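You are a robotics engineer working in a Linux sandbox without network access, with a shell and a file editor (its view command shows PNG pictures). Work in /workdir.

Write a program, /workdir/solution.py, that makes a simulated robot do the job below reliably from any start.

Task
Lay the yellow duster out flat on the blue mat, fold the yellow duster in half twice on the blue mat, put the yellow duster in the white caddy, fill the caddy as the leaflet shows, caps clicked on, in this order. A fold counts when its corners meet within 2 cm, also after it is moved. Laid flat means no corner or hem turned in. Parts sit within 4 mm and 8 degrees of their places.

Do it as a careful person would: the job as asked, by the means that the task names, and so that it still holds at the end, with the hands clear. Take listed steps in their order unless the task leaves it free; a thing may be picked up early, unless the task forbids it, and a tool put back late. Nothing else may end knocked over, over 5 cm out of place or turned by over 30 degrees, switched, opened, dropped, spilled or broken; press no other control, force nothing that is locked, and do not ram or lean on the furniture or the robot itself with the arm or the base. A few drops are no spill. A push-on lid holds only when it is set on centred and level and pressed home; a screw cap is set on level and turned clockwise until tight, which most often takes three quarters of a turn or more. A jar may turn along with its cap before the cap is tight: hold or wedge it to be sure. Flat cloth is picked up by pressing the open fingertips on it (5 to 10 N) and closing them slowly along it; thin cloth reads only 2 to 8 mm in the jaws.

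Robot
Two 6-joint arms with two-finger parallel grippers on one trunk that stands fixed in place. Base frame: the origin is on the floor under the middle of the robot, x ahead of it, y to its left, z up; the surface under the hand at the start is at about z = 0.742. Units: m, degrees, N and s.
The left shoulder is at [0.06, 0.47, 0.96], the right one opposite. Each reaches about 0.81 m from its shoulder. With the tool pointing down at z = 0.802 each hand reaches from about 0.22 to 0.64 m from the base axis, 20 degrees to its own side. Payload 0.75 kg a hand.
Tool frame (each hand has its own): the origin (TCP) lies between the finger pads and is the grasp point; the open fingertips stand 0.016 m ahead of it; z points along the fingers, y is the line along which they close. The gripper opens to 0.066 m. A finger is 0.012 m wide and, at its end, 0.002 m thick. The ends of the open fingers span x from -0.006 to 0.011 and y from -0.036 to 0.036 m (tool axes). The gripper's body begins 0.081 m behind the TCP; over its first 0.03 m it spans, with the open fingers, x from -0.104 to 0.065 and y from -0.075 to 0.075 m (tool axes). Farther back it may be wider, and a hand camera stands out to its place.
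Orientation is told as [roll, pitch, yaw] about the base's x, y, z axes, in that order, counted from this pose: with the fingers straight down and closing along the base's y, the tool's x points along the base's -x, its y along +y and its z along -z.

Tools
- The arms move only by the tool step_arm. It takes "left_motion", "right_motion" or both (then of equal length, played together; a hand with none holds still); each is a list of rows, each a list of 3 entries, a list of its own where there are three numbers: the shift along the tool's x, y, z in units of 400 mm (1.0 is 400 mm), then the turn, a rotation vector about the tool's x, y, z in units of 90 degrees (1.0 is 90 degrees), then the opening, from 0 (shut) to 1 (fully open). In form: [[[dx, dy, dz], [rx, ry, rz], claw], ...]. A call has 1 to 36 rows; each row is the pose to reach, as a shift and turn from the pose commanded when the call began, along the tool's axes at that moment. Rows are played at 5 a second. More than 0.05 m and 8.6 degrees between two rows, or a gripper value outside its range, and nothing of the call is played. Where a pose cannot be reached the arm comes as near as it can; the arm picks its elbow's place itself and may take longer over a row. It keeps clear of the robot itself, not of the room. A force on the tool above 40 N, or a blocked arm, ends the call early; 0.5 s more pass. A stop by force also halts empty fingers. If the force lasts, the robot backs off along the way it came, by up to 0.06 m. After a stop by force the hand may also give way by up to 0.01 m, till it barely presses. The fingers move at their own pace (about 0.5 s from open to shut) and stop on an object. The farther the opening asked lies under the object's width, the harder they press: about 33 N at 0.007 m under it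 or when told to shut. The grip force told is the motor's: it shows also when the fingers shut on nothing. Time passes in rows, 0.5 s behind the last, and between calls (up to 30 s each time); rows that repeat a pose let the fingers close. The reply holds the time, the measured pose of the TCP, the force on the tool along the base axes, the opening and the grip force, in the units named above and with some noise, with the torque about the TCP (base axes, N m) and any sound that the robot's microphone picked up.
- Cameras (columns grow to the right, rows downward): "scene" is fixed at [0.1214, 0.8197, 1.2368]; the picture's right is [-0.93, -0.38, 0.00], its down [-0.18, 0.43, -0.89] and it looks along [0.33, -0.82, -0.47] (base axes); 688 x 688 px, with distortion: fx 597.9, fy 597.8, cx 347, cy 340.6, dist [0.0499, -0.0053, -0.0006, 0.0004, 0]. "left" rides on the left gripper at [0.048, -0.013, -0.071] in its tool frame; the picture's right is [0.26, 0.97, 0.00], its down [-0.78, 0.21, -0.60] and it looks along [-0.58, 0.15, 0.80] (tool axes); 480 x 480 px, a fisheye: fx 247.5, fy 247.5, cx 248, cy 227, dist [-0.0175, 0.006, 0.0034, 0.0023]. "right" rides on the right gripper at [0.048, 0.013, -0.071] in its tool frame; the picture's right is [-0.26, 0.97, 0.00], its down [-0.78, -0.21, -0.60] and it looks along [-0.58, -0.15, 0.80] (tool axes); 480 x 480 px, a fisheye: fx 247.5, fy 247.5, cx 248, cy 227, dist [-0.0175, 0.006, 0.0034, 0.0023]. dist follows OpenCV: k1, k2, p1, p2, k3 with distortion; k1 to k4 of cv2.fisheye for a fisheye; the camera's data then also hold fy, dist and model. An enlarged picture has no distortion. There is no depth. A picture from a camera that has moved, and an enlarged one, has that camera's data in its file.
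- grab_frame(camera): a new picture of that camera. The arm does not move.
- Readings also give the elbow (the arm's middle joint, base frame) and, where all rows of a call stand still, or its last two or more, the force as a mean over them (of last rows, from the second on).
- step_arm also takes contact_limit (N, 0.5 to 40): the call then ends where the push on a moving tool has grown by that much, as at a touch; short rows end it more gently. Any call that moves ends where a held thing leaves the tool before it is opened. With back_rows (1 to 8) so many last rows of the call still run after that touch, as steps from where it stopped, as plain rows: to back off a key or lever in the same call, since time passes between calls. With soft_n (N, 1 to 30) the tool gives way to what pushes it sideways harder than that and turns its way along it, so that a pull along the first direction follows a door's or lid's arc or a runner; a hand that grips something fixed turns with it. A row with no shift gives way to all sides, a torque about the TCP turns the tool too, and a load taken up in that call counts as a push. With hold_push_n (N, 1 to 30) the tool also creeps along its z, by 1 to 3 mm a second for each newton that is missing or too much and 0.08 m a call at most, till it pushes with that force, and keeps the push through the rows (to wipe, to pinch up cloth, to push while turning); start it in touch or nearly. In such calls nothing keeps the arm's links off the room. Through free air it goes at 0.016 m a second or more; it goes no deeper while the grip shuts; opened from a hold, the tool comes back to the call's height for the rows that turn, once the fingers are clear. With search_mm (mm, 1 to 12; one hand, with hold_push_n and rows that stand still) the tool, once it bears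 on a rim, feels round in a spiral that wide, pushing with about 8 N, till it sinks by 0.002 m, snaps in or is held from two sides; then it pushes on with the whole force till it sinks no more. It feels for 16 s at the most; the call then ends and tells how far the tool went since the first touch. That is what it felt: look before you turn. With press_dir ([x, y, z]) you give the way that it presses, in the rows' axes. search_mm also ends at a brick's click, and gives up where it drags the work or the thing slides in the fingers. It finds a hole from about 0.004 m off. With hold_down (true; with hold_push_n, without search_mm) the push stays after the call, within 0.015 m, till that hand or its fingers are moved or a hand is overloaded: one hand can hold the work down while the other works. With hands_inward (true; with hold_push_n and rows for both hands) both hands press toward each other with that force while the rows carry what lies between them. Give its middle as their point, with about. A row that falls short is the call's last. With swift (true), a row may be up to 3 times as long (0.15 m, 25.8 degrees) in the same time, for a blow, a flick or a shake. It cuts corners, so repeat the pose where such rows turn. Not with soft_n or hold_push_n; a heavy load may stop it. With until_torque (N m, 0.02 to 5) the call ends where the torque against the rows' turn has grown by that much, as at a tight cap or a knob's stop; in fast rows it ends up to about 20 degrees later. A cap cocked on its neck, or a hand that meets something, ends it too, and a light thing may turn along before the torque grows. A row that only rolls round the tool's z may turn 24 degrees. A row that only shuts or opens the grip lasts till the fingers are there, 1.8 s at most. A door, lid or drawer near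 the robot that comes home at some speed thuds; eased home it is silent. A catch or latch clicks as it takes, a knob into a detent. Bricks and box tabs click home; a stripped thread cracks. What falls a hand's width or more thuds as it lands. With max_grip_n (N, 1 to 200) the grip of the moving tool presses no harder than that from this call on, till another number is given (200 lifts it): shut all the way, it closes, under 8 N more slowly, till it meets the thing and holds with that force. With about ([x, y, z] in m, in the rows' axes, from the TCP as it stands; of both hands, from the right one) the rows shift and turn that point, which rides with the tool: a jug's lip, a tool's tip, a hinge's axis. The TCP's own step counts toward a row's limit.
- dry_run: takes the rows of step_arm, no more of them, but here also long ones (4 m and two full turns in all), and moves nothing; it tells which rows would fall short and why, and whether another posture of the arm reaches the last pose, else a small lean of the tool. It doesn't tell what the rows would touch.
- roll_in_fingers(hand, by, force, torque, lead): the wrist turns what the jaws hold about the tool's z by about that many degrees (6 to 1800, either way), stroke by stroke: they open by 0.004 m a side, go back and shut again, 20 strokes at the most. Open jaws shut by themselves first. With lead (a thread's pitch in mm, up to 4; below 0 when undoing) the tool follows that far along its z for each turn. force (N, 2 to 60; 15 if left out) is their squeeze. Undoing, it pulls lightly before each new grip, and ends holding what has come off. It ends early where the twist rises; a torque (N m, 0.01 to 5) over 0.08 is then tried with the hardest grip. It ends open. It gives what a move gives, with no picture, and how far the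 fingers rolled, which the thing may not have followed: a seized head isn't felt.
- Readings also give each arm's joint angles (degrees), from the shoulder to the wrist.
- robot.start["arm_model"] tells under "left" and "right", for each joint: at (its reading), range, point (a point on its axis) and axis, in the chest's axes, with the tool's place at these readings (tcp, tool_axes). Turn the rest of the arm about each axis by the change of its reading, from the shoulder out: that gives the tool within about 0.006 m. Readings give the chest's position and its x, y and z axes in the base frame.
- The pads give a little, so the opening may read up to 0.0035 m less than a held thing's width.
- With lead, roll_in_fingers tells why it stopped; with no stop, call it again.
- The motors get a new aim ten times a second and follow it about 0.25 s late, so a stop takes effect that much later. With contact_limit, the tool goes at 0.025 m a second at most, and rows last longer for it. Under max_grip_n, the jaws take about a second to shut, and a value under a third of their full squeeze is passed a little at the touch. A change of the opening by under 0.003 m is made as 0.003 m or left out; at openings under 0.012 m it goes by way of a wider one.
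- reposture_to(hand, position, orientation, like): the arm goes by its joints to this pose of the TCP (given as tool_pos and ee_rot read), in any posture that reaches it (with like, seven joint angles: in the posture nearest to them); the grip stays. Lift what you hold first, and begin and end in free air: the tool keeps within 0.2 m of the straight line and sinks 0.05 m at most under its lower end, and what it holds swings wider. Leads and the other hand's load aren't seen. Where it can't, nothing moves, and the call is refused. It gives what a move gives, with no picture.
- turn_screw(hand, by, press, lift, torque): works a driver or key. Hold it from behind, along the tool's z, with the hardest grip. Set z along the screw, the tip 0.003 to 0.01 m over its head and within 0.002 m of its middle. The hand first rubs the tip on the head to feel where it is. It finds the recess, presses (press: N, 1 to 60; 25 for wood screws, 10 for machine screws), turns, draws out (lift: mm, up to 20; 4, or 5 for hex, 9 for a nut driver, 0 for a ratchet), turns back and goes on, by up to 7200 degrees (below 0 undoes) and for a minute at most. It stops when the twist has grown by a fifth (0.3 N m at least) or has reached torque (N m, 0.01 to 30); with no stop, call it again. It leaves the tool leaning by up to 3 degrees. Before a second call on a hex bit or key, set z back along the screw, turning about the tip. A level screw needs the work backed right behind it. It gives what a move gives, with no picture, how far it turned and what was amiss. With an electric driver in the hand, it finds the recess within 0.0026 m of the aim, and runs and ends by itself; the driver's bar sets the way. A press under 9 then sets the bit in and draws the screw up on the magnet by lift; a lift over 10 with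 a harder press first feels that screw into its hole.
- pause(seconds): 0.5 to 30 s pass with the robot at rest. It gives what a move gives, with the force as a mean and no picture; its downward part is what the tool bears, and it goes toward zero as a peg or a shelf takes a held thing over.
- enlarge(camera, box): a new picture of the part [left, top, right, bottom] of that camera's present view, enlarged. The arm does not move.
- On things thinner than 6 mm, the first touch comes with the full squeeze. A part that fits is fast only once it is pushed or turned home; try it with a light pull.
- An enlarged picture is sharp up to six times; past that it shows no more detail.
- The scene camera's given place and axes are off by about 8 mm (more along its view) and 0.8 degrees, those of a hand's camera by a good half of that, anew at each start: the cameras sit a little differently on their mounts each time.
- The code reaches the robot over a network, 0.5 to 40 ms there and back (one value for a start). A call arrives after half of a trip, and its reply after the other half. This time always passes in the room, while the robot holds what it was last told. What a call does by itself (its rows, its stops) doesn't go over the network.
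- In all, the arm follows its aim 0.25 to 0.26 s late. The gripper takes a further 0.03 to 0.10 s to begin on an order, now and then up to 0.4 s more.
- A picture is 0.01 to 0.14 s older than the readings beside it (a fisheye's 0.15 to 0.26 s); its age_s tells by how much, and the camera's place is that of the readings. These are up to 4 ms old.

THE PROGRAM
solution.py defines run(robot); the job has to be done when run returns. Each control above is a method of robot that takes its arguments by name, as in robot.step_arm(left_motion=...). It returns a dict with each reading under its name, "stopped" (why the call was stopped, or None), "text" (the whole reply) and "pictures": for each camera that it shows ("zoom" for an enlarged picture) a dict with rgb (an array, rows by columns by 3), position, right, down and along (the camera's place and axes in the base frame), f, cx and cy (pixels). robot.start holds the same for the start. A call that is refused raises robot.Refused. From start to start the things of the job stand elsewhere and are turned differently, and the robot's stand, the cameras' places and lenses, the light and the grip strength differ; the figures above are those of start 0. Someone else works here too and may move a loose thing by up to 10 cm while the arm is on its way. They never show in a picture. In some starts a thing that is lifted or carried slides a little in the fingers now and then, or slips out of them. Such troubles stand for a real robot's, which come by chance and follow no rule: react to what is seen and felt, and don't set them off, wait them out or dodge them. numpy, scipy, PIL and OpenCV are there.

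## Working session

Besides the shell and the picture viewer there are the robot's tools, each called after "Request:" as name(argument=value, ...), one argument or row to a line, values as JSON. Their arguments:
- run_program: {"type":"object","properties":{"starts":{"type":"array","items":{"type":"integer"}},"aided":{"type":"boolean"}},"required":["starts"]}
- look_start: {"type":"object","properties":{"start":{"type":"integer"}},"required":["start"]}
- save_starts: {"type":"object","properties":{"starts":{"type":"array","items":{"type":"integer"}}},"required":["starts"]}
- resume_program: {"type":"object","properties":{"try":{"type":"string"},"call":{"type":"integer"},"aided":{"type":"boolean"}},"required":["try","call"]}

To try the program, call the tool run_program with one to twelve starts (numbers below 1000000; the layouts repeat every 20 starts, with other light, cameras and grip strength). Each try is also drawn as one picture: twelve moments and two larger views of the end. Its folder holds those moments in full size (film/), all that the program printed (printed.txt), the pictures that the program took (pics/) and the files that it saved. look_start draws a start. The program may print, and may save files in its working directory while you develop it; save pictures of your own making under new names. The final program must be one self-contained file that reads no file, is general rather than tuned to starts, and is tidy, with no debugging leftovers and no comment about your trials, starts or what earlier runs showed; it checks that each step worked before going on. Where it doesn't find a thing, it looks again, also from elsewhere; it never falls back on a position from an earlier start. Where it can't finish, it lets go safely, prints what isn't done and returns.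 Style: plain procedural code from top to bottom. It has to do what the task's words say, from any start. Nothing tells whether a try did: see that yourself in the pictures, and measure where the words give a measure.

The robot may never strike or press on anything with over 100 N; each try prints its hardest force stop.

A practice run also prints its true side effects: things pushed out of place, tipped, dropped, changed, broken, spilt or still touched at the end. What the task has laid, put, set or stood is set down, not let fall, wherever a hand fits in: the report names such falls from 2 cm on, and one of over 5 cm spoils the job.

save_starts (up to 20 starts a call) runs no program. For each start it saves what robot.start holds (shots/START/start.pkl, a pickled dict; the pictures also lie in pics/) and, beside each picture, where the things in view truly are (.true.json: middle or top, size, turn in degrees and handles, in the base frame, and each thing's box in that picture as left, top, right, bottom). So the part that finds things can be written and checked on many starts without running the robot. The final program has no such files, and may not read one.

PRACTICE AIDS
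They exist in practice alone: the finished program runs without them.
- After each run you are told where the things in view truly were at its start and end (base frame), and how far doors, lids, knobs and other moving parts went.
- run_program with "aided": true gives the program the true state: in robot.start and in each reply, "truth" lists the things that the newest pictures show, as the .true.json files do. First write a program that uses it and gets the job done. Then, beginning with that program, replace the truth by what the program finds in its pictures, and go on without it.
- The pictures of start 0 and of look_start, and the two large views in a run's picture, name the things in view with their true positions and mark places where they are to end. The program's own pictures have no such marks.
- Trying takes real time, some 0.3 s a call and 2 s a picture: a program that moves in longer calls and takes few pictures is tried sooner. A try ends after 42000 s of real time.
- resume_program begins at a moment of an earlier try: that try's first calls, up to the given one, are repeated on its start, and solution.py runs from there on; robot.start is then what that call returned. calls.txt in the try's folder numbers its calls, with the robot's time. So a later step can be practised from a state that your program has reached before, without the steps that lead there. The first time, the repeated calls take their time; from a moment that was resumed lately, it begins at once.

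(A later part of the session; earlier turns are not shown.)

Request:
run_program(
  starts=[5641,5642,5645,5652,5658,5661,5665,5640,5643,5648,5657,5659],
  aided=true,
)

```text
start 5641: the program ran to its end; ended at 1336 s after 865 calls; force stops 0; side effects: none; picture: runs/064_start5641/film.png
truly, at the start (base frame, m): yellow duster middle [0.426, 0.451, 0.761], its own corners [[0.469, 0.486, 0.741], [0.521, 0.429, 0.743], [0.393, 0.472, 0.794], [0.363, 0.538, 0.742]], 19% lying open; blue mat top [0.566, 0.11, 0.742], turned -90.0 degrees; white caddy top [0.519, -0.225, 0.745], turned -90.0 degrees; screen mist bottle middle [0.572, 0.397, 0.79], turned 58.0 degrees; swab tube middle [0.649, 0.429, 0.781], turned -156.0 degrees; lens brush middle [0.647, 0.492, 0.783], turned -173.0 degrees; air blower middle [0.758, 0.528, 0.797], turned -164.0 degrees; bottle cap middle [0.671, 0.367, 0.755], turned 152.0 degrees; tube cap middle [0.742, 0.429, 0.747], turned -61.0 degrees; white caddy middle [0.556, -0.225, 0.755], turned -90.0 degrees
truly, at the end (base frame, m): yellow duster middle [0.585, 0.047, 0.747], its own corners [[0.644, 0.199, 0.765], [0.44, 0.175, 0.752], [0.465, -0.108, 0.742], [0.637, -0.025, 0.748]], 67% lying open; blue mat top [0.566, 0.11, 0.742], turned -90.0 degrees; white caddy top [0.51, -0.22, 0.745], turned -94.0 degrees; screen mist bottle middle [0.663, -0.154, 0.795], turned -19.0 degrees; swab tube middle [0.604, -0.057, 0.758], turned 102.0 degrees; lens brush middle [0.656, -0.246, 0.788], turned 126.0 degrees; air blower middle [0.652, -0.303, 0.802], turned 103.0 degrees; bottle cap middle [0.663, -0.154, 0.836], turned 93.0 degrees; tube cap middle [0.413, -0.044, 0.756], turned -32.0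 degrees; green plug middle [0.412, -0.42, 0.745], turned -90.0 degrees; orange plug middle [0.414, -0.465, 0.744], turned -90.0 degrees; yellow plug middle [0.414, -0.51, 0.745], turned -90.0 degrees; green lead middle [0.546, -0.421, 0.742]; orange lead middle [0.546, -0.465, 0.742]; yellow lead middle [0.546, -0.51, 0.742]; white caddy middle [0.547, -0.223, 0.755], turned -94.0 degrees
Stopped: the tube cap is not in its place. Not in place: tube cap.

start 5642: the program ran to its end; ended at 1022 s after 651 calls; force stops 0; side effects: none; picture: runs/064_start5642/film.png
truly, at the start (base frame, m): yellow duster middle [0.333, 0.437, 0.762], its own corners [[0.374, 0.48, 0.741], [0.429, 0.407, 0.744], [0.313, 0.464, 0.794], [0.295, 0.524, 0.741]], 19% lying open; blue mat top [0.466, 0.11, 0.742], turned -90.0 degrees; white caddy top [0.419, -0.225, 0.745], turned -90.0 degrees; screen mist bottle middle [0.646, 0.475, 0.79], turned 6.0 degrees; swab tube middle [0.575, 0.372, 0.781], turned 16.0 degrees; lens brush middle [0.633, 0.334, 0.783], turned 28.0 degrees; air blower middle [0.488, 0.477, 0.797], turned 88.0 degrees; bottle cap middle [0.544, 0.458, 0.755], turned -107.0 degrees; tube cap middle [0.505, 0.374, 0.747], turned -125.0 degrees; white caddy middle [0.456, -0.225, 0.755], turned -90.0 degrees
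truly, at the end (base frame, m): yellow duster middle [0.379, 0.062, 0.748], its own corners [[0.298, 0.135, 0.749], [0.305, 0.113, 0.743], [0.314, 0.144, 0.743], [0.301, 0.141, 0.746]], 27% lying open; blue mat top [0.466, 0.11, 0.742], turned -90.0 degrees; white caddy top [0.417, -0.225, 0.745], turned -90.0 degrees; screen mist bottle middle [0.564, -0.146, 0.795], turned -69.0 degrees; swab tube middle [0.564, -0.195, 0.786], turned -17.0 degrees; lens brush middle [0.442, 0.043, 0.787], turned -9.0 degrees; air blower middle [0.488, 0.477, 0.797], turned 88.0 degrees; bottle cap middle [0.544, 0.458, 0.755], turned -107.0 degrees; tube cap middle [0.505, 0.374, 0.747], turned -125.0 degrees; green plug middle [0.312, -0.42, 0.745], turned -90.0 degrees; orange plug middle [0.314, -0.465, 0.744], turned -90.0 degrees; yellow plug middle [0.314, -0.51, 0.745], turned -90.0 degrees; green lead middle [0.446, -0.421, 0.742]; orange lead middle [0.446, -0.465, 0.742]; yellow lead middle [0.446, -0.51, 0.742]; white caddy middle [0.454, -0.225, 0.755], turned -90.0 degrees
Stopped: the brush is not in its place. Not in place: brush, blower, bottle cap, tube cap.

start 5645: the program ran to its end; ended at 913 s after 645 calls; force stops 0; side effects: none; picture: runs/064_start5645/film.png
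truly, at the start (base frame, m): yellow duster middle [0.328, 0.459, 0.761], its own corners [[0.379, 0.502, 0.741], [0.421, 0.413, 0.741], [0.307, 0.471, 0.794], [0.296, 0.557, 0.741]], 21% lying open; blue mat top [0.466, 0.11, 0.742], turned -90.0 degrees; white caddy top [0.419, -0.225, 0.745], turned -90.0 degrees; screen mist bottle middle [0.716, 0.377, 0.79], turned 71.0 degrees; swab tube middle [0.51, 0.458, 0.781], turned 168.0 degrees; lens brush middle [0.666, 0.54, 0.783], turned -177.0 degrees; air blower middle [0.586, 0.384, 0.797], turned 1.0 degrees; bottle cap middle [0.57, 0.474, 0.755], turned -104.0 degrees; tube cap middle [0.454, 0.386, 0.747], turned -93.0 degrees; white caddy middle [0.456, -0.225, 0.755], turned -90.0 degrees
truly, at the end (base frame, m): yellow duster middle [0.414, -0.236, 0.749], its own corners [[0.334, -0.159, 0.751], [0.345, -0.159, 0.754], [0.344, -0.165, 0.746], [0.338, -0.161, 0.747]], 26% lying open; blue mat top [0.466, 0.11, 0.742], turned -90.0 degrees; white caddy top [0.42, -0.227, 0.745], turned -90.0 degrees; screen mist bottle middle [0.568, -0.15, 0.795], turned 20.0 degrees; swab tube middle [0.567, -0.198, 0.786], turned 114.0 degrees; lens brush middle [0.567, -0.244, 0.788], turned 125.0 degrees; air blower middle [0.565, -0.299, 0.802], turned -64.0 degrees; bottle cap middle [0.568, -0.15, 0.836], turned 179.0 degrees; tube cap middle [0.567, -0.198, 0.825], turned -147.0 degrees; green plug middle [0.312, -0.42, 0.745], turned -90.0 degrees; orange plug middle [0.314, -0.465, 0.744], turned -90.0 degrees; yellow plug middle [0.314, -0.51, 0.745], turned -90.0 degrees; green lead middle [0.446, -0.421, 0.742]; orange lead middle [0.446, -0.465, 0.742]; yellow lead middle [0.446, -0.51, 0.742];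 white caddy middle [0.457, -0.227, 0.755], turned -90.0 degrees
The folded duster and the kit are in the caddy.

start 5652: the program ran to its end; ended at 867 s after 557 calls; force stops 0; side effects: none; picture: runs/064_start5652/film.png
truly, at the start (base frame, m): yellow duster middle [0.324, 0.448, 0.757], its own corners [[0.375, 0.491, 0.741], [0.434, 0.437, 0.741], [0.258, 0.448, 0.741], [0.286, 0.546, 0.741]], 26% lying open; blue mat top [0.466, 0.11, 0.742], turned -90.0 degrees; white caddy top [0.419, -0.225, 0.745], turned -90.0 degrees; screen mist bottle middle [0.476, 0.442, 0.79], turned -44.0 degrees; swab tube middle [0.631, 0.5, 0.781], turned 171.0 degrees; lens brush middle [0.702, 0.44, 0.783], turned -3.0 degrees; air blower middle [0.565, 0.443, 0.797], turned -157.0 degrees; bottle cap middle [0.733, 0.329, 0.755], turned 178.0 degrees; tube cap middle [0.553, 0.359, 0.747], turned -178.0 degrees; white caddy middle [0.456, -0.225, 0.755], turned -90.0 degrees
truly, at the end (base frame, m): yellow duster middle [0.512, 0.095, 0.747], its own corners [[0.417, 0.132, 0.743], [0.349, 0.2, 0.746], [0.58, 0.234, 0.743], [0.638, -0.031, 0.782]], 57% lying open; blue mat top [0.466, 0.11, 0.742], turned -90.0 degrees; white caddy top [0.417, -0.226, 0.745], turned -90.0 degrees; screen mist bottle middle [0.564, -0.148, 0.795], turned -126.0 degrees; swab tube middle [0.353, 0.112, 0.756], turned 51.0 degrees; lens brush middle [0.702, 0.44, 0.783], turned -3.0 degrees; air blower middle [0.565, 0.443, 0.797], turned -157.0 degrees; bottle cap middle [0.733, 0.329, 0.755], turned 178.0 degrees; tube cap middle [0.553, 0.359, 0.747], turned -178.0 degrees; green plug middle [0.312, -0.42, 0.745], turned -90.0 degrees; orange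 plug middle [0.314, -0.465, 0.744], turned -90.0 degrees; yellow plug middle [0.314, -0.51, 0.745], turned -90.0 degrees; green lead middle [0.446, -0.421, 0.742]; orange lead middle [0.446, -0.465, 0.742]; yellow lead middle [0.446, -0.51, 0.742]; white caddy middle [0.454, -0.226, 0.755], turned -90.0 degrees
Stopped: the tube is not in its place. Not in place: tube, brush, blower, bottle cap, tube cap.

start 5658: the program ran to its end; ended at 983 s after 618 calls; force stops 0; side effects: none; picture: runs/064_start5658/film.png
truly, at the start (base frame, m): yellow duster middle [0.383, 0.427, 0.762], its own corners [[0.428, 0.474, 0.741], [0.484, 0.411, 0.749], [0.354, 0.445, 0.794], [0.36, 0.485, 0.741]], 19% lying open; blue mat top [0.516, 0.06, 0.742], turned -90.0 degrees; white caddy top [0.469, -0.275, 0.745], turned -90.0 degrees; screen mist bottle middle [0.712, 0.445, 0.79], turned -162.0 degrees; swab tube middle [0.558, 0.332, 0.781], turned 174.0 degrees; lens brush middle [0.601, 0.416, 0.783], turned 165.0 degrees; air blower middle [0.519, 0.178, 0.799], turned 40.0 degrees; bottle cap middle [0.625, 0.319, 0.755], turned -180.0 degrees; tube cap middle [0.758, 0.378, 0.747], turned 131.0 degrees; white caddy middle [0.506, -0.275, 0.755], turned -90.0 degrees
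truly, at the end (base frame, m): yellow duster middle [0.469, 0.035, 0.745], its own corners [[0.315, -0.082, 0.743], [0.6, -0.104, 0.759], [0.623, 0.191, 0.756], [0.317, 0.181, 0.743]], 89% lying open; blue mat top [0.516, 0.06, 0.742], turned -90.0 degrees; white caddy top [0.467, -0.275, 0.745], turned -90.0 degrees; screen mist bottle middle [0.614, -0.197, 0.795], turned 153.0 degrees; swab tube middle [0.615, -0.245, 0.786], turned -143.0 degrees; lens brush middle [0.449, 0.066, 0.786], turned 123.0 degrees; air blower middle [0.466, 0.348, 0.797], turned 56.0 degrees; bottle cap middle [0.625, 0.319, 0.755], turned -180.0 degrees; tube cap middle [0.758, 0.378, 0.747], turned 131.0 degrees; green plug middle [0.362, -0.47, 0.745], turned -90.0 degrees; orange plug middle [0.364, -0.515, 0.744], turned -90.0 degrees; yellow plug middle [0.364, -0.56, 0.745], turned -90.0 degrees; green lead middle [0.496, -0.471, 0.742]; orange lead middle [0.496, -0.515, 0.742]; white caddy middle [0.504, -0.275, 0.755], turned -90.0 degrees; yellow lead middle [0.496, -0.56, 0.742]
Stopped: the brush is not in its place. Not in place: brush, blower, bottle cap, tube cap.

start 5661: the program ran to its end; ended at 1080 s after 723 calls; force stops 0; side effects: none; picture: runs/064_start5661/film.png
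truly, at the start (base frame, m): yellow duster middle [0.426, 0.451, 0.761], its own corners [[0.469, 0.486, 0.741], [0.521, 0.429, 0.743], [0.393, 0.472, 0.794], [0.363, 0.538, 0.742]], 19% lying open; blue mat top [0.566, 0.11, 0.742], turned -90.0 degrees; white caddy top [0.519, -0.225, 0.745], turned -90.0 degrees; screen mist bottle middle [0.572, 0.397, 0.79], turned 58.0 degrees; swab tube middle [0.649, 0.429, 0.781], turned -156.0 degrees; lens brush middle [0.647, 0.492, 0.783], turned -173.0 degrees; air blower middle [0.758, 0.528, 0.797], turned -164.0 degrees; bottle cap middle [0.671, 0.367, 0.755], turned 152.0 degrees; tube cap middle [0.742, 0.429, 0.747], turned -61.0 degrees; white caddy middle [0.556, -0.225, 0.755], turned -90.0 degrees
truly, at the end (base frame, m): yellow duster middle [0.523, 0.072, 0.744], its own corners [[0.674, -0.063, 0.743], [0.365, -0.082, 0.749], [0.366, 0.226, 0.755], [0.676, 0.23, 0.75]], 98% lying open; blue mat top [0.566, 0.11, 0.742], turned -90.0 degrees; white caddy top [0.522, -0.227, 0.745], turned -90.0 degrees; screen mist bottle middle [0.669, -0.148, 0.795], turned -14.0 degrees; swab tube middle [0.669, -0.197, 0.786], turned 151.0 degrees; lens brush middle [0.669, -0.242, 0.788], turned 115.0 degrees; air blower middle [0.669, -0.299, 0.802], turned 103.0 degrees; bottle cap middle [0.669, -0.148, 0.836], turned 89.0 degrees; tube cap middle [0.669, -0.197, 0.825], turned -101.0 degrees; green plug middle [0.412, -0.42, 0.745], turned -90.0 degrees; orange plug middle [0.414, -0.465, 0.744], turned -90.0 degrees; yellow plug middle [0.414, -0.51, 0.745], turned -90.0 degrees; green lead middle [0.546, -0.421, 0.742]; orange lead middle [0.546, -0.465, 0.742]; yellow lead middle [0.546, -0.51, 0.742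]; white caddy middle [0.559, -0.227, 0.755], turned -90.0 degrees
The folded duster and the kit are in the caddy.

start 5665: the program ran to its end; ended at 1151 s after 765 calls; force stops 0; side effects: none; picture: runs/064_start5665/film.png
truly, at the start (base frame, m): yellow duster middle [0.328, 0.459, 0.761], its own corners [[0.379, 0.502, 0.741], [0.421, 0.413, 0.741], [0.307, 0.471, 0.794], [0.296, 0.557, 0.741]], 21% lying open; blue mat top [0.466, 0.11, 0.742], turned -90.0 degrees; white caddy top [0.419, -0.225, 0.745], turned -90.0 degrees; screen mist bottle middle [0.716, 0.377, 0.79], turned 71.0 degrees; swab tube middle [0.51, 0.458, 0.781], turned 168.0 degrees; lens brush middle [0.666, 0.54, 0.783], turned -177.0 degrees; air blower middle [0.586, 0.384, 0.797], turned 1.0 degrees; bottle cap middle [0.57, 0.474, 0.755], turned -104.0 degrees; tube cap middle [0.454, 0.386, 0.747], turned -93.0 degrees; white caddy middle [0.456, -0.225, 0.755], turned -90.0 degrees
truly, at the end (base frame, m): yellow duster middle [0.371, 0.057, 0.747], its own corners [[0.287, 0.132, 0.747], [0.306, 0.139, 0.745], [0.29, 0.114, 0.748], [0.285, 0.107, 0.743]], 27% lying open; blue mat top [0.466, 0.11, 0.742], turned -90.0 degrees; white caddy top [0.415, -0.226, 0.745], turned -89.0 degrees; screen mist bottle middle [0.561, -0.146, 0.795], turned 6.0 degrees; swab tube middle [0.562, -0.195, 0.786], turned 88.0 degrees; lens brush middle [0.382, 0.134, 0.755], turned -151.0 degrees; air blower middle [0.586, 0.384, 0.797], turned 1.0 degrees; bottle cap middle [0.57, 0.474, 0.755], turned -104.0 degrees; tube cap middle [0.454, 0.386, 0.747], turned -93.0 degrees; green plug middle [0.312, -0.42, 0.745], turned -90.0 degrees; orange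 plug middle [0.314, -0.465, 0.744], turned -90.0 degrees; yellow plug middle [0.314, -0.51, 0.745], turned -90.0 degrees; green lead middle [0.446, -0.421, 0.742]; orange lead middle [0.446, -0.465, 0.742]; yellow lead middle [0.446, -0.51, 0.742]; white caddy middle [0.452, -0.226, 0.755], turned -89.0 degrees
Stopped: the brush is not in its place. Not in place: brush, blower, bottle cap, tube cap.

start 5640: the program ran to its end; ended at 700 s after 498 calls; force stops 0; side effects: none; picture: runs/064_start5640/film.png
truly, at the start (base frame, m): yellow duster middle [0.327, 0.369, 0.758], its own corners [[0.385, 0.414, 0.741], [0.435, 0.328, 0.741], [0.224, 0.361, 0.745], [0.305, 0.459, 0.746]], 26% lying open; blue mat top [0.466, 0.01, 0.742], turned -90.0 degrees; white caddy top [0.419, -0.325, 0.745], turned -90.0 degrees; screen mist bottle middle [0.575, 0.375, 0.79], turned 123.0 degrees; swab tube middle [0.727, 0.25, 0.781], turned -96.0 degrees; lens brush middle [0.638, 0.394, 0.783], turned -24.0 degrees; air blower middle [0.509, 0.355, 0.797], turned -179.0 degrees; bottle cap middle [0.666, 0.273, 0.755], turned -170.0 degrees; tube cap middle [0.523, 0.292, 0.747], turned -34.0 degrees; white caddy middle [0.456, -0.325, 0.755], turned -90.0 degrees
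truly, at the end (base frame, m): yellow duster middle [0.413, -0.333, 0.749], its own corners [[0.336, -0.268, 0.746], [0.34, -0.26, 0.75], [0.326, -0.263, 0.75], [0.334, -0.263, 0.748]], 27% lying open; blue mat top [0.466, 0.01, 0.742], turned -90.0 degrees; white caddy top [0.422, -0.326, 0.745], turned -90.0 degrees; screen mist bottle middle [0.57, -0.249, 0.795], turned 57.0 degrees; swab tube middle [0.57, -0.298, 0.786], turned -127.0 degrees; lens brush middle [0.57, -0.342, 0.788], turned -81.0 degrees; air blower middle [0.569, -0.4, 0.802], turned 104.0 degrees; bottle cap middle [0.57, -0.249, 0.836], turned 129.0 degrees; tube cap middle [0.57, -0.298, 0.825], turned -77.0 degrees; green plug middle [0.312, -0.52, 0.745], turned -90.0 degrees; white caddy middle [0.459, -0.326, 0.755], turned -90.0 degrees; orange plug middle [0.314, -0.565, 0.744], turned -90.0 degrees; green lead middle [0.446, -0.521, 0.742]; orange lead middle [0.446, -0.565, 0.742]; yellow plug middle [0.314, -0.61, 0.745], turned -90.0 degrees; yellow lead middle [0.446, -0.61, 0.742]
The folded duster and the kit are in the caddy.

start 5643: the program ran to its end; ended at 1075 s after 747 calls; force stops 0; side effects: none; picture: runs/064_start5643/film.png
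truly, at the start (base frame, m): yellow duster middle [0.422, 0.28, 0.762], its own corners [[0.469, 0.311, 0.741], [0.525, 0.252, 0.741], [0.406, 0.3, 0.795], [0.402, 0.372, 0.741]], 20% lying open; blue mat top [0.566, -0.04, 0.742], turned -90.0 degrees; white caddy top [0.519, -0.375, 0.745], turned -90.0 degrees; screen mist bottle middle [0.756, 0.314, 0.79], turned -126.0 degrees; swab tube middle [0.642, 0.286, 0.781], turned -137.0 degrees; lens brush middle [0.555, 0.211, 0.783], turned -132.0 degrees; air blower middle [0.572, 0.415, 0.797], turned -18.0 degrees; bottle cap middle [0.634, 0.339, 0.755], turned -23.0 degrees; tube cap middle [0.559, 0.297, 0.747], turned -67.0 degrees
truly, at the end (base frame, m): yellow duster middle [0.525, -0.37, 0.75], its own corners [[0.452, -0.3, 0.747], [0.46, -0.295, 0.753], [0.454, -0.284, 0.747], [0.456, -0.287, 0.746]], 27% lying open; blue mat top [0.566, -0.04, 0.742], turned -90.0 degrees; white caddy top [0.522, -0.379, 0.745], turned -90.0 degrees; screen mist bottle middle [0.669, -0.301, 0.795], turned 140.0 degrees; swab tube middle [0.669, -0.35, 0.786], turned -165.0 degrees; lens brush middle [0.669, -0.395, 0.788], turned -130.0 degrees; air blower middle [0.669, -0.452, 0.802], turned -59.0 degrees; bottle cap middle [0.669, -0.301, 0.836], turned -93.0 degrees; tube cap middle [0.669, -0.35, 0.825], turned -100.0 degrees; green plug middle [0.412, -0.57, 0.745], turned -90.0 degrees; white caddy middle [0.559, -0.379, 0.755], turned -90.0 degrees; orange plug middle [0.415, -0.615, 0.744], turned -90.0 degrees; yellow plug middle [0.414, -0.66, 0.745], turned -90.0 degrees; green lead middle [0.546, -0.57, 0.742]; orange lead middle [0.546, -0.615, 0.742]
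The folded duster and the kit are in the caddy.

start 5648: the program ran to its end; ended at 920 s after 647 calls; force stops 0; side effects: none; picture: runs/064_start5648/film.png
truly, at the start (base frame, m): yellow duster middle [0.329, 0.267, 0.76], its own corners [[0.38, 0.299, 0.741], [0.428, 0.242, 0.743], [0.284, 0.29, 0.787], [0.293, 0.365, 0.741]], 20% lying open; blue mat top [0.466, -0.09, 0.742], turned -90.0 degrees; white caddy top [0.419, -0.425, 0.745], turned -90.0 degrees; screen mist bottle middle [0.674, 0.309, 0.79], turned 121.0 degrees; swab tube middle [0.469, 0.2, 0.781], turned 88.0 degrees; lens brush middle [0.621, 0.323, 0.783], turned -102.0 degrees; air blower middle [0.604, 0.249, 0.797], turned 89.0 degrees; bottle cap middle [0.714, 0.254, 0.755], turned -151.0 degrees; tube cap middle [0.583, 0.164, 0.747], turned -101.0 degrees; white caddy middle [0.456, -0.425, 0.755], turned -90.0 degrees
truly, at the end (base frame, m): yellow duster middle [0.418, -0.421, 0.751], its own corners [[0.346, -0.346, 0.755], [0.345, -0.342, 0.748], [0.343, -0.345, 0.748], [0.348, -0.35, 0.746]], 26% lying open; blue mat top [0.466, -0.09, 0.742], turned -90.0 degrees; white caddy top [0.418, -0.426, 0.745], turned -91.0 degrees; screen mist bottle middle [0.566, -0.349, 0.795], turned 56.0 degrees; swab tube middle [0.566, -0.398, 0.786], turned 61.0 degrees; lens brush middle [0.565, -0.443, 0.788], turned -142.0 degrees; air blower middle [0.564, -0.499, 0.802], turned 33.0 degrees; bottle cap middle [0.566, -0.349, 0.836], turned 134.0 degrees; tube cap middle [0.566, -0.398, 0.825], turned -119.0 degrees; white caddy middle [0.455, -0.426, 0.755], turned -91.0 degrees; green plug middle [0.312, -0.62, 0.745], turned -90.0 degrees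; green lead middle [0.446, -0.62, 0.742]; orange plug middle [0.315, -0.665, 0.744], turned -90.0 degrees; orange lead middle [0.446, -0.665, 0.742]; yellow plug middle [0.314, -0.71, 0.745], turned -90.0 degrees; yellow lead middle [0.446, -0.71, 0.742]
The folded duster and the kit are in the caddy.

start 5657: the program ran to its end; ended at 990 s after 697 calls; force stops 0; side effects: none; picture: runs/064_start5657/film.png
truly, at the start (base frame, m): yellow duster middle [0.367, 0.277, 0.766], its own corners [[0.42, 0.317, 0.741], [0.465, 0.242, 0.741], [0.327, 0.285, 0.802], [0.314, 0.368, 0.741]], 20% lying open; blue mat top [0.516, -0.04, 0.742], turned -90.0 degrees; white caddy top [0.469, -0.375, 0.745], turned -90.0 degrees; screen mist bottle middle [0.608, 0.233, 0.79], turned -59.0 degrees; swab tube middle [0.736, 0.234, 0.781], turned -174.0 degrees; lens brush middle [0.691, 0.311, 0.783], turned 100.0 degrees; air blower middle [0.528, 0.382, 0.797], turned 180.0 degrees; bottle cap middle [0.498, 0.298, 0.755], turned -40.0 degrees; tube cap middle [0.668, 0.263, 0.747], turned 102.0 degrees; white caddy middle [0.506, -0.375, 0.755], turned -90.0 degrees
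truly, at the end (base frame, m): yellow duster middle [0.473, -0.176, 0.756], its own corners [[0.526, -0.096, 0.743], [0.539, -0.146, 0.746], [0.54, -0.129, 0.746], [0.53, -0.103, 0.743]], 19% lying open; blue mat top [0.516, -0.04, 0.742], turned -90.0 degrees; white caddy top [0.468, -0.377, 0.745], turned -91.0 degrees; screen mist bottle middle [0.617, -0.3, 0.795], turned -126.0 degrees; swab tube middle [0.616, -0.349, 0.786], turned 164.0 degrees; lens brush middle [0.615, -0.394, 0.788], turned 48.0 degrees; air blower middle [0.615, -0.451, 0.802], turned 110.0 degrees; bottle cap middle [0.617, -0.3, 0.836], turned -118.0 degrees; tube cap middle [0.616, -0.349, 0.825], turned 55.0 degrees; green plug middle [0.362, -0.57, 0.745], turned -90.0 degrees; white caddy middle [0.505, -0.377, 0.755], turned -91.0 degrees; orange plug middle [0.364, -0.615, 0.744], turned -90.0 degrees; green lead middle [0.496, -0.571, 0.742]; yellow plug middle [0.364, -0.66, 0.745], turned -90.0 degrees; orange lead middle [0.496, -0.615, 0.742]; yellow lead middle [0.496, -0.66, 0.742]
The folded duster and the kit are in the caddy.

start 5659: the program ran to its end; ended at 638 s after 462 calls; force stops 0; side effects: none; picture: runs/064_start5659/film.png
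truly, at the start (base frame, m): yellow duster middle [0.394, 0.329, 0.758], its own corners [[0.465, 0.402, 0.741], [0.51, 0.319, 0.741], [0.327, 0.32, 0.741], [0.37, 0.417, 0.741]], 27% lying open; blue mat top [0.516, 0.01, 0.742], turned -90.0 degrees; white caddy top [0.469, -0.325, 0.745], turned -90.0 degrees; screen mist bottle middle [0.748, 0.285, 0.79], turned 86.0 degrees; swab tube middle [0.784, 0.387, 0.781], turned 178.0 degrees; lens brush middle [0.451, 0.441, 0.783], turned -15.0 degrees; air blower middle [0.543, 0.404, 0.797], turned -31.0 degrees; bottle cap middle [0.726, 0.35, 0.755], turned 53.0 degrees; tube cap middle [0.676, 0.254, 0.747], turned 93.0 degrees
truly, at the end (base frame, m): yellow duster middle [0.462, -0.33, 0.75], its own corners [[0.38, -0.263, 0.755], [0.374, -0.263, 0.749], [0.38, -0.268, 0.747], [0.383, -0.27, 0.746]], 26% lying open; blue mat top [0.516, 0.01, 0.742], turned -90.0 degrees; white caddy top [0.474, -0.326, 0.745], turned -90.0 degrees; screen mist bottle middle [0.623, -0.248, 0.795], turned 2.0 degrees; swab tube middle [0.621, -0.297, 0.786], turned 108.0 degrees; lens brush middle [0.621, -0.341, 0.788], turned -78.0 degrees; air blower middle [0.621, -0.399, 0.802], turned -111.0 degrees; bottle cap middle [0.623, -0.248, 0.836], turned -16.0 degrees; tube cap middle [0.621, -0.297, 0.825], turned 56.0 degrees; green plug middle [0.362, -0.52, 0.745], turned -90.0 degrees; orange plug middle [0.364, -0.565, 0.744], turned -90.0 degrees; white caddy middle [0.511, -0.326, 0.755], turned -90.0 degrees; green lead middle [0.496, -0.521, 0.742]; yellow plug middle [0.364, -0.61, 0.745], turned -90.0 degrees; orange lead middle [0.496, -0.565, 0.742]; yellow lead middle [0.496, -0.61, 0.742]
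The folded duster and the kit are in the caddy.
```

```bash
cd /workdir; python3 dev/stat19.py '064_*' 2>&1 | cut -c1-300; grep -h -E "SKEW|REBITE|Trace|GAVEUP" runs/064_*/dbg.txt | head -50
```

```text
5640
   r0 1 F@232 1.0 | F 55,-15 29,-18 [178,330] | A 4,-2 4,-8 [162,322] b10 w3.3 w8.9 w3.3/8.9 | F2 5,-3 -8,4 4,6 z4 =15 [166,162] | E2 5,-3 -9,4 3,8 z3 =15 [167,165] | TY 2,-5 -8,1 6,4 z4 =14 [168,160] -> True@375 END=14  wall 3243
5641  wall 7751
5642
   r0 1 F@705 0.98 | F 28,2 26,0 [181,320] | A 2,-3 -3,-4 [163,326] b2 b12 b6 w2.5 w3.4 w8.1 w8.1/3.4 | F2 -8,-30 -14,-2 -15,-5 z7 =31 [164,173] -> False@808 END=31  wall 6503
5643
   r0 1 F@400 0.98 | F 30,0 30,0 [180,323] | A 2,-3 2,-9 [163,327] b4 b11 b7 w3.4 w9 w3.4/9 | F2 -3,-10 -3,1 10,4 z2 =19 [163,163] | E2 -3,-10 -3,2 10,5 z2 =19 [163,163] | TY -3,-13 -1,2 5,-9 z7 =15 [159,171] -> True@538 END=16  wall 5305
5645
   r0 1 F@179 0.99 | F 27,1 31,-1 [180,323] | A 4,-5 2,-6 [161,327] b4 b8 w3.9 w8.5 w8.5/3.9 | F2 26,6 0,1 -5,-10 z3 =35 [167,162] | E2 26,6 0,1 -5,-10 z3 =35 -> False@290
   r1 1 F@426 0.96 | F 29,16 64,10 [190,327] | A 3,-5 6,-7 [164,326] b6 w3.9 w10.2 w10.2/3.9 | F2 8,-5 -6,4 2,0 z9 =16 [167,164] | E2 8,-5 -6,4 2,0 z9 =16 [171,165] | TY 7,-4 -4,2 7,2 z8 =13 [165,167] -> True@558 END=12  wall 4624
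5648
   r0 1 F@198 0.99 | F 29,-2 24,-2 [178,321] | A 3,-5 -1,-7 [163,324] b4 b7 w3.1 w8.3 w3.1/8.3 | F2 5,-5 -1,5 11,9 z7 =16 [166,160] | E2 5,-5 -1,5 11,9 z6 =16 -> False@310
   r1 1 F@449 1.0 | F 28,3 30,7 [180,323] | A 3,-6 1,-5 [164,325] b4 b10 b11 b6 w3 w7.9 w3/7.9 | F2 4,-4 3,6 7,4 z10 =13 [165,162] | E2 4,-4 3,6 6,5 z7 =11 [167,164] | TY 4,-5 1,2 3,-2 z9 =9 [162,165] -> True@601 END=10  wall 4834
5652
   r0 1 F@451 1.0 | F 63,-15 27,-15 [190,327] | A 2,-7 -10,-7 [161,323] b0 b6 w2.6 w3.8 w9.6 w9.6/4.1 | F2 3,-13 22,8 12,-6 z13 =28 [174,170] | E2 3,-14 22,7 12,-7 z10 =28 -> False@585 END=371  wall 5449
5657
   r0 1 F@304 0.99 | F 71,7 36,-10 [181,320] | A 2,-5 -7,-9 [162,326] b0 b7 w2.2 w11 w8.5 w11/8.5 | F2 3,10 -16,281 -23,263 z11 =281 -> False@419
   r1 1 F@555 0.96 | F 28,-6 37,-5 [176,324] | A 2,-1 1,-7 [159,323] b9 w4 w8.8 w4/8.5 | F2 4,-4 15,7 19,10 z6 =22 [163,162] | E2 4,-4 14,7 19,10 z5 =22 -> False@636 END=51  wall 5559
5658
   r0 1 F@316 0.98 | F 51,-9 28,-9 [181,323] | A 2,-4 -1,-4 [164,324] b6 w2.7 w4 w8.3 w8.3/3.8 | F2 -7,-23 -4,8 -19,-13 z8 =31 [169,177] -> False@415 END=411  wall 5610
5659
   r0 1 F@153 0.98 | F 26,5 44,5 [179,327] | A 5,-4 3,-5 [163,324] b6 w3.6 w8.3 w3.6/8.3 | F2 2,-5 -3,11 2,9 z9 =17 [163,166] | E2 2,-5 -3,11 2,9 z9 =17 [164,167] | TY 3,-2 -6,5 0,5 z9 =11 [167,163] -> True@299 END=11  wall 3078
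5661
   r0 1 F@440 0.98 | F 29,-1 27,1 [180,324] | A 5,-4 1,-5 [164,329] b8 w3.8 w8.3 w8.3/3.8 | F2 16,-5 8,8 10,8 z10 =18 [167,169] | E2 16,-5 4,10 8,8 z7 =20 [171,166] | TY 14,-11 3,3 -2,-10 z7 =19 [161,171] -> False@575 END=440  wall 5949
5665
   r0 1 F@242 0.97 | F 26,-2 28,3 [180,322] | A 3,-6 3,-5 [163,322] b6 w4.3 w8.7 w8.7/4.3 | F2 5,-9 -5,5 -15,-11 z12 =21 [174,168] | E2 5,-9 -5,5 -15,-11 z11 =21 -> False@330
   r1 1 F@468 0.98 | F 30,1 30,-2 [181,323] | A 3,-6 -1,-7 [163,328] b3 b7 w2.5 w3.9 w9.5 w9.5/3.9 | F2 -7,-24 16,7 9,-7 z7 =39 [179,172] -> False@560
   r2 1 F@731 0.97 | F 25,1 25,1 [179,320] | A -5,-7 -11,-11 [165,325] b1 b12 b3 b15 w2.7 w3.9 w8.5 w8.5/3.9 | F2 -2,-24 18,6 -1,-26 z6 =37 [165,181] -> False@856 END=38  wall 7173
[228 329s] SKEW 5 8 4.7
[436 728s] GAVEUP the duster does not lie flat
[493 781s] REBITE
[514 808s] GAVEUP time
[197 277s] SKEW 6 26 4.9
[355 514s] SKEW 6 11 7.0
[356 540s] REBITE
[379 572s] SKEW 13 -1 -1.3
[468 726s] GAVEUP the duster does not lie flat
[279 399s] REBITE
[448 636s] GAVEUP time
[246 380s] REBITE
[269 415s] SKEW 8 16 5.8
[453 731s] GAVEUP the duster does not lie flat
[351 532s] SKEW 6 2 0.9
[473 733s] GAVEUP the duster does not lie flat
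[207 318s] SKEW 13 18 7.4
[346 529s] REBITE
[368 560s] SKEW 18 26 13.4
[553 829s] REBITE
[574 856s] GAVEUP time
```

```bash
cd /workdir; for s in 5641 5642 5652 5658 5665; do echo == $s; awk '/CHECKPOINT duster/{f=1} f' runs/064_start$s/dbg.txt | grep -E "plan|gripped|stood|BACK|located|STOP|SOUND|CHECK|capped|clear|entered|bottomed" | cut -c1-190 | tail -32; done
```

```text
== 5641
[655 1036s] plan right tube cap (np.float64(1.19), array([51.44 , 40.   ,  0.009]), array([54.044, 40.   ,  0.009]))
[662 1046s] gripped tube cap [51.44  40.     0.009] 0.0252 15.6 [-0.8  0.5  1.9]
[678 1064s] entered [-1.6  1.   1.2] [-7.4, -1.8, 2.2] ([0.0, -2.0, 7.4], 13)
[679 1066s] entered [-0.7 -0.3 -1.8] [-8.3, -1.8, 3.5] ([0.0, 0.0, 1.4], 1)
[696 1089s] capped 0 ([0.0, 0.0, 1.4], 0) ([1.0, -2.0, 0.0], 0)
[708 1107s] capped 0 ([0.0, 0.0, 1.4], 0) ([1.0, -2.0, 0.0], 0)
[708 1107s] plan right tube cap (np.float64(1.09), array([53.788, 30.   ,  0.009]), array([53.788, 30.   ,  0.009]))
[715 1117s] gripped tube cap [53.788 30.     0.009] 0.0256 13.1 [2.1 0.5 7.2]
[736 1137s] entered [ -6.4  -3.  -17.2] [-7.5, -2.9, 9.7] ([-2.0, -5.0, 0.4], 9)
[737 1139s] entered [ -7.2  -6.1 -23.5] [-6.2, -1.3, 11.8] ([-2.0, -4.0, 0.4], 6)
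[742 1144s] BACK
[744 1150s] STOP stopped in row 18 (right hand): the held thing left the tool; the commanded pose is now the measured one
[759 1174s] located tube cap 0.77 0.67 err [32.0, 14.0, -6.4] tilt 0.0/90
[759 1174s] plan right tube cap (np.float64(0.87), array([48.271, 30.   ,  0.009]), array([54.94 , 30.   ,  0.009]))
[766 1185s] gripped tube cap [48.271 30.     0.009] 0.0 0.0 [ 1.4 -1.3  1. ]
[773 1195s] located tube cap 0.91 0.94 err [98.6, -4.5, -6.4] tilt 0.0/90
[773 1195s] plan right tube cap (np.float64(1.01), array([58.187, 30.   ,  0.009]), array([54.94 , 30.   ,  0.009]))
[780 1205s] gripped tube cap [58.187 30.     0.009] 0.0 26.4 [2.2 0.5 2.1]
[787 1215s] located tube cap 0.95 1.0 err [107.5, 18.1, -6.4] tilt 0.0/90
[787 1215s] plan right tube cap (np.float64(0.87), array([44.114, 30.   ,  0.009]), array([54.94 , 30.   ,  0.009]))
[794 1224s] gripped tube cap [44.114 30.     0.009] 0.025 12.5 [1.8 0.4 2.4]
[798 1232s] BACK
[804 1243s] stood [ -5.4  -7.6 -19.7]
[811 1251s] plan right tube cap (np.float64(1.92), array([67.545, 30.   ,  0.009]), array([54.995, 30.   ,  0.009]))
[818 1262s] gripped tube cap [67.545 30.     0.009] 0.025 15.6 [ 5.2 -5.7  1. ]
[822 1269s] BACK
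[828 1279s] stood [-2.4 -1.6 -5. ]
[840 1296s] located tube cap 0.9 0.98 err [202.1, -8.6, -6.4] tilt 0.0/90
[840 1296s] plan right tube cap (np.float64(1.8), array([22.103, 40.   ,  0.009]), array([54.722, 40.   ,  0.009]))
[847 1305s] gripped tube cap [22.103 40.     0.009] 0.0253 12.6 [ 1.6 -2.2  1.8]
[851 1312s] BACK
[857 1323s] stood [-2.2 -4.  -7.5]
== 5642
[540 851s] gripped bottle [59.04  25.     0.002] 0.0297 24.1 [-0.5 -0.3  1.2]
[551 865s] entered [2.7 0.8 3.2] [-11.4, -7.4, 0.6] ([12.0, 8.5, 17.5], 18)
[552 867s] entered [ 1.  -0.9  1.3] [7.7, 4.8, -3.4] ([-1.0, 0.5, 13.5], 0)
[554 869s] bottomed [0.3 0.6 0.5] ([-1.0, -0.5, 0.5], 0)
[558 872s] CHECKPOINT bottle 558
[558 872s] plan right tube None
[558 872s] plan left tube (np.float64(0.0), array([-11.902,  25.   ,   0.002]), array([0.402, 0.073, 0.742]))
[562 879s] gripped tube [-11.902  25.      0.002] 0.0244 23.6 [-1.2 -0.1  0.7]
[567 886s] stood [ 1.1  5.3 -4.7]
[570 889s] plan right tube (np.float64(0.18), array([57.352, 25.   ,  0.002]), array([58.087, 25.   ,  0.002]))
[574 896s] gripped tube [57.352 25.     0.002] 0.0235 24.3 [-0.2 -1.   0.7]
[585 912s] entered [0.4 0.  0.2] [6.8, 2.8, -4.4] ([-9.0, -13.0, 21.0], 22)
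[586 914s] entered [0.4 2.1 2.3] [-6.9, -4.0, 1.6] ([-1.0, -3.0, 12.0], 4)
[588 915s] bottomed [-1.   0.1 -2.3] ([-1.0, -1.0, 1.0], 3)
[592 918s] CHECKPOINT tube 592
[592 918s] plan right brush None
[592 918s] plan left brush (np.float64(0.0), array([-14.389,  25.   ,   0.002]), array([0.437, 0.038, 0.742]))
[598 927s] gripped brush [-14.389  25.      0.002] 0.0165 23.8 [1.  0.2 1.5]
[603 934s] stood [-2.3  1.8 -2.5]
[606 938s] plan right brush (np.float64(1.04), array([53.259, 30.   ,  0.011]), array([38.905, 30.   ,  0.011]))
[613 950s] located brush 0.27 0.99 err [2.0, -3.9, -2.0] tilt 0.0/0
[613 950s] plan right brush (np.float64(1.04), array([52.657, 30.   ,  0.011]), array([38.905, 30.   ,  0.011]))
[620 963s] located brush 0.27 0.99 err [1.9, -3.5, -2.0] tilt 0.0/0
[620 963s] plan right brush (np.float64(1.04), array([52.689, 30.   ,  0.011]), array([38.905, 30.   ,  0.011]))
[627 976s] located brush 0.3 0.99 err [1.9, -3.8, -2.0] tilt 0.0/0
[627 976s] plan right brush (np.float64(1.04), array([52.673, 30.   ,  0.011]), array([38.905, 30.   ,  0.011]))
[634 989s] located brush 0.3 0.99 err [1.9, -3.5, -2.0] tilt 0.0/0
[634 989s] plan right brush (np.float64(1.04), array([52.688, 30.   ,  0.011]), array([38.905, 30.   ,  0.011]))
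[641 1001s] located brush 0.31 0.99 err [1.9, -3.7, -2.0] tilt 0.0/0
[641 1001s] plan right brush (np.float64(1.04), array([52.679, 30.   ,  0.011]), array([38.905, 30.   ,  0.011]))
[648 1014s] located brush 0.3 0.99 err [2.0, -3.7, -2.0] tilt 0.0/0
[648 1014s] plan right brush (np.float64(1.04), array([52.669, 30.   ,  0.011]), array([38.905, 30.   ,  0.011]))
== 5652
[468 726s] CHECKPOINT duster 468
[472 731s] plan right bottle None
[472 731s] plan left bottle (np.float64(0.0), array([-4.622, 25.   ,  0.002]), array([0.325, 0.114, 0.742]))
[477 740s] gripped bottle [-4.622 25.     0.002] 0.0299 22.0 [-0.1 -1.2  1.1]
[481 747s] stood [ 1.5  0.2 -0.4]
[484 750s] plan right bottle (np.float64(0.0), array([65.839, 25.   ,  0.002]), array([32.972, 25.   ,  0.002]))
[490 759s] gripped bottle [65.839 25.     0.002] 0.0302 21.8 [-0.   0.5  3.6]
[501 775s] entered [-0.1 -0.6  0.1] [6.6, 3.6, -3.8] ([-10.0, -5.5, 21.5], 12)
[502 777s] entered [0.1 0.8 2.7] [-7.6, -4.9, 0.9] ([1.0, 0.5, 10.5], 1)
[504 778s] bottomed [-0.6 -1.  -1.3] ([0.0, 0.5, 0.5], 1)
[508 781s] CHECKPOINT bottle 508
[508 781s] plan right tube None
[508 781s] plan left tube (np.float64(0.03), array([ 2.6  , 20.   ,  0.002]), array([0.395, 0.079, 0.742]))
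[512 789s] gripped tube [ 2.6   20.     0.002] 0.0244 21.6 [-0.7 -0.1  0.7]
[516 799s] stood [ 1.8  3.  -2.6]
[519 801s] plan right tube (np.float64(0.18), array([58.64 , 25.   ,  0.002]), array([58.86 , 25.   ,  0.002]))
[526 814s] located tube 0.07 0.32 err [34.9, -10.5, 27.0] tilt 0.0/91
[531 822s] located tube 0.11 0.95 err [25.1, -18.4, 27.0] tilt 0.0/91
[536 832s] located tube 0.2 0.44 err [21.0, -18.8, 27.0] tilt 0.0/91
[541 839s] located tube 0.04 0.71 err [-31.9, -594.4, 25.0] tilt 0.0/91
[546 848s] located tube 0.15 0.98 err [64.1, 77.6, 27.0] tilt 0.0/91
[551 856s] located tube 0.08 0.41 err [-67.2, 207.6, 27.0] tilt 0.0/91
[556 864s] located tube 0.14 0.41 err [27.9, -4.6, 27.0] tilt 0.0/91
== 5658
[509 813s] entered [1.7 0.8 3. ] [-13.1, -7.0, 0.4] ([14.0, 6.5, 17.5], 20)
[510 816s] entered [-0.4 -0.1  0.6] [9.6, 3.1, -3.4] ([2.0, 0.5, 13.5], 4)
[512 817s] bottomed [ 0.3 -2.5 -1.5] ([1.0, 1.5, 0.5], 4)
[516 820s] CHECKPOINT bottle 516
[516 820s] plan right tube None
[516 820s] plan left tube (np.float64(0.14), array([-45.058,  25.   ,   0.002]), array([0.447, 0.073, 0.742]))
[522 829s] gripped tube [-45.058  25.      0.002] 0.0245 26.0 [ 0.1 -0.1  0.4]
[529 840s] stood [-4.1  1.7 -6.5]
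[532 842s] plan right tube (np.float64(0.46), array([52.695, 35.   ,  0.002]), array([67.82 , 35.   ,  0.002]))
[538 851s] gripped tube [52.695 35.     0.002] 0.0245 25.8 [-1.3  1.2  2.7]
[548 866s] entered [-0.2 -0.9  1.3] [5.1, 1.5, -3.0] ([-6.0, -12.0, 20.0], 18)
[549 868s] entered [1.3 0.6 2.2] [-9.6, -2.1, 1.4] ([0.0, 0.0, 12.0], 0)
[551 870s] bottomed [-0.5 -0.3 -1.2] ([0.0, 1.0, 0.0], 1)
[555 873s] CHECKPOINT tube 555
[555 873s] plan right brush None
[555 873s] plan left brush (np.float64(0.0), array([-4.962, 25.   ,  0.002]), array([0.447, 0.073, 0.742]))
[561 883s] gripped brush [-4.962 25.     0.002] 0.0166 25.9 [-0.5 -0.3  2.1]
[565 889s] stood [ 1.3  2.2 -1.1]
[573 900s] located brush 0.27 0.94 err [10.0, 23.3, -1.0] tilt 0.0/0
[573 900s] plan right brush (np.float64(1.16), array([55.075, 35.   ,  0.011]), array([48.696, 35.   ,  0.011]))
[580 912s] located brush 0.26 0.91 err [10.9, 26.2, -1.0] tilt 0.0/0
[580 912s] plan right brush (np.float64(1.16), array([55.144, 35.   ,  0.011]), array([48.696, 35.   ,  0.011]))
[587 925s] located brush 0.27 0.93 err [10.1, 23.1, -1.0] tilt 0.0/0
[587 925s] plan right brush (np.float64(1.16), array([55.058, 35.   ,  0.011]), array([48.696, 35.   ,  0.011]))
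[594 937s] located brush 0.27 0.94 err [10.0, 23.2, -1.0] tilt 0.0/0
[594 937s] plan right brush (np.float64(1.16), array([55.067, 35.   ,  0.011]), array([48.696, 35.   ,  0.011]))
[601 950s] located brush 0.26 0.91 err [10.9, 26.2, -1.0] tilt 0.0/0
[601 950s] plan right brush (np.float64(1.16), array([55.146, 35.   ,  0.011]), array([48.696, 35.   ,  0.011]))
[608 962s] located brush 0.26 0.93 err [10.0, 23.2, -1.0] tilt 0.0/0
[608 962s] plan right brush (np.float64(1.16), array([55.066, 35.   ,  0.011]), array([48.696, 35.   ,  0.011]))
[615 975s] located brush 0.26 0.91 err [10.9, 26.3, -1.0] tilt 0.0/0
[615 975s] plan right brush (np.float64(1.16), array([55.151, 35.   ,  0.011]), array([48.696, 35.   ,  0.011]))
== 5665
[638 955s] stood [-0.2  0.7 -1.4]
[645 963s] plan right tube (np.float64(0.18), array([42.052, 25.   ,  0.002]), array([58.414, 25.   ,  0.002]))
[649 971s] gripped tube [42.052 25.     0.002] 0.0246 24.1 [-0.5 -1.3 -0.2]
[658 982s] entered [ 1.  -0.7  0.4] [6.5, 2.7, -2.8] ([-8.0, -10.0, 21.0], 19)
[659 984s] entered [0.3 1.7 1.7] [-5.9, -3.4, 1.3] ([0.0, 0.0, 12.0], 1)
[661 986s] bottomed [ 0.5  0.2 -1.8] ([0.0, 1.0, 0.0], 0)
[665 990s] CHECKPOINT tube 665
[665 990s] plan right brush None
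[665 990s] plan left brush (np.float64(0.0), array([ 5.776, 25.   ,  0.002]), array([0.404, 0.076, 0.742]))
[669 998s] gripped brush [ 5.776 25.     0.002] 0.0166 23.7 [-0.5  0.2  1.4]
[674 1008s] stood [-4.5  1.2 -5. ]
[682 1017s] located brush 0.54 0.95 err [2.2, -26.0, 30.0] tilt 0.0/93
[682 1017s] plan right brush (np.float64(1.04), array([60.328, 25.   ,  0.011]), array([53.985, 25.   ,  0.011]))
[686 1025s] gripped brush [60.328 25.     0.011] 0.0 6.5 [-0.3 -0.9  2.3]
[693 1036s] located brush 0.53 0.97 err [7.3, -32.6, 30.0] tilt 0.0/93
[693 1036s] plan right brush (np.float64(1.04), array([59.663, 25.   ,  0.011]), array([53.985, 25.   ,  0.011]))
[699 1045s] gripped brush [59.663 25.     0.011] 0.0 15.8 [1.9 0.9 1.5]
[706 1056s] located brush 0.52 0.96 err [7.1, -32.3, 30.0] tilt 0.0/93
[706 1056s] plan right brush (np.float64(1.04), array([59.685, 25.   ,  0.011]), array([53.985, 25.   ,  0.011]))
[712 1065s] gripped brush [59.685 25.     0.011] 0.0 10.9 [-0.4 -0.2 -0.1]
[719 1076s] located brush 0.52 0.97 err [6.8, -32.9, 30.0] tilt 0.0/93
[719 1076s] plan right brush (np.float64(1.04), array([59.689, 25.   ,  0.011]), array([53.985, 25.   ,  0.011]))
[725 1085s] gripped brush [59.689 25.     0.011] 0.0 4.1 [0.9 1.6 3.1]
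[732 1096s] located brush 0.52 0.97 err [7.6, -33.5, 30.0] tilt 0.0/93
[732 1096s] plan right brush (np.float64(1.04), array([59.595, 25.   ,  0.011]), array([53.985, 25.   ,  0.011]))
[736 1104s] gripped brush [59.595 25.     0.011] 0.0 5.5 [ 0.6 -0.9  0.4]
[743 1115s] located brush 0.52 0.96 err [7.1, -32.1, 30.0] tilt 0.0/93
[743 1115s] plan right brush (np.float64(1.04), array([59.696, 25.   ,  0.011]), array([53.985, 25.   ,  0.011]))
[749 1124s] gripped brush [59.696 25.     0.011] 0.0 4.5 [0.  1.9 2.9]
[756 1135s] located brush 0.54 0.97 err [7.1, -32.7, 30.0] tilt 0.0/93
[756 1135s] plan right brush (np.float64(1.04), array([59.671, 25.   ,  0.011]), array([53.985, 25.   ,  0.011]))
[762 1145s] gripped brush [59.671 25.     0.011] 0.0 4.0 [1.2 0.8 2.6]
```

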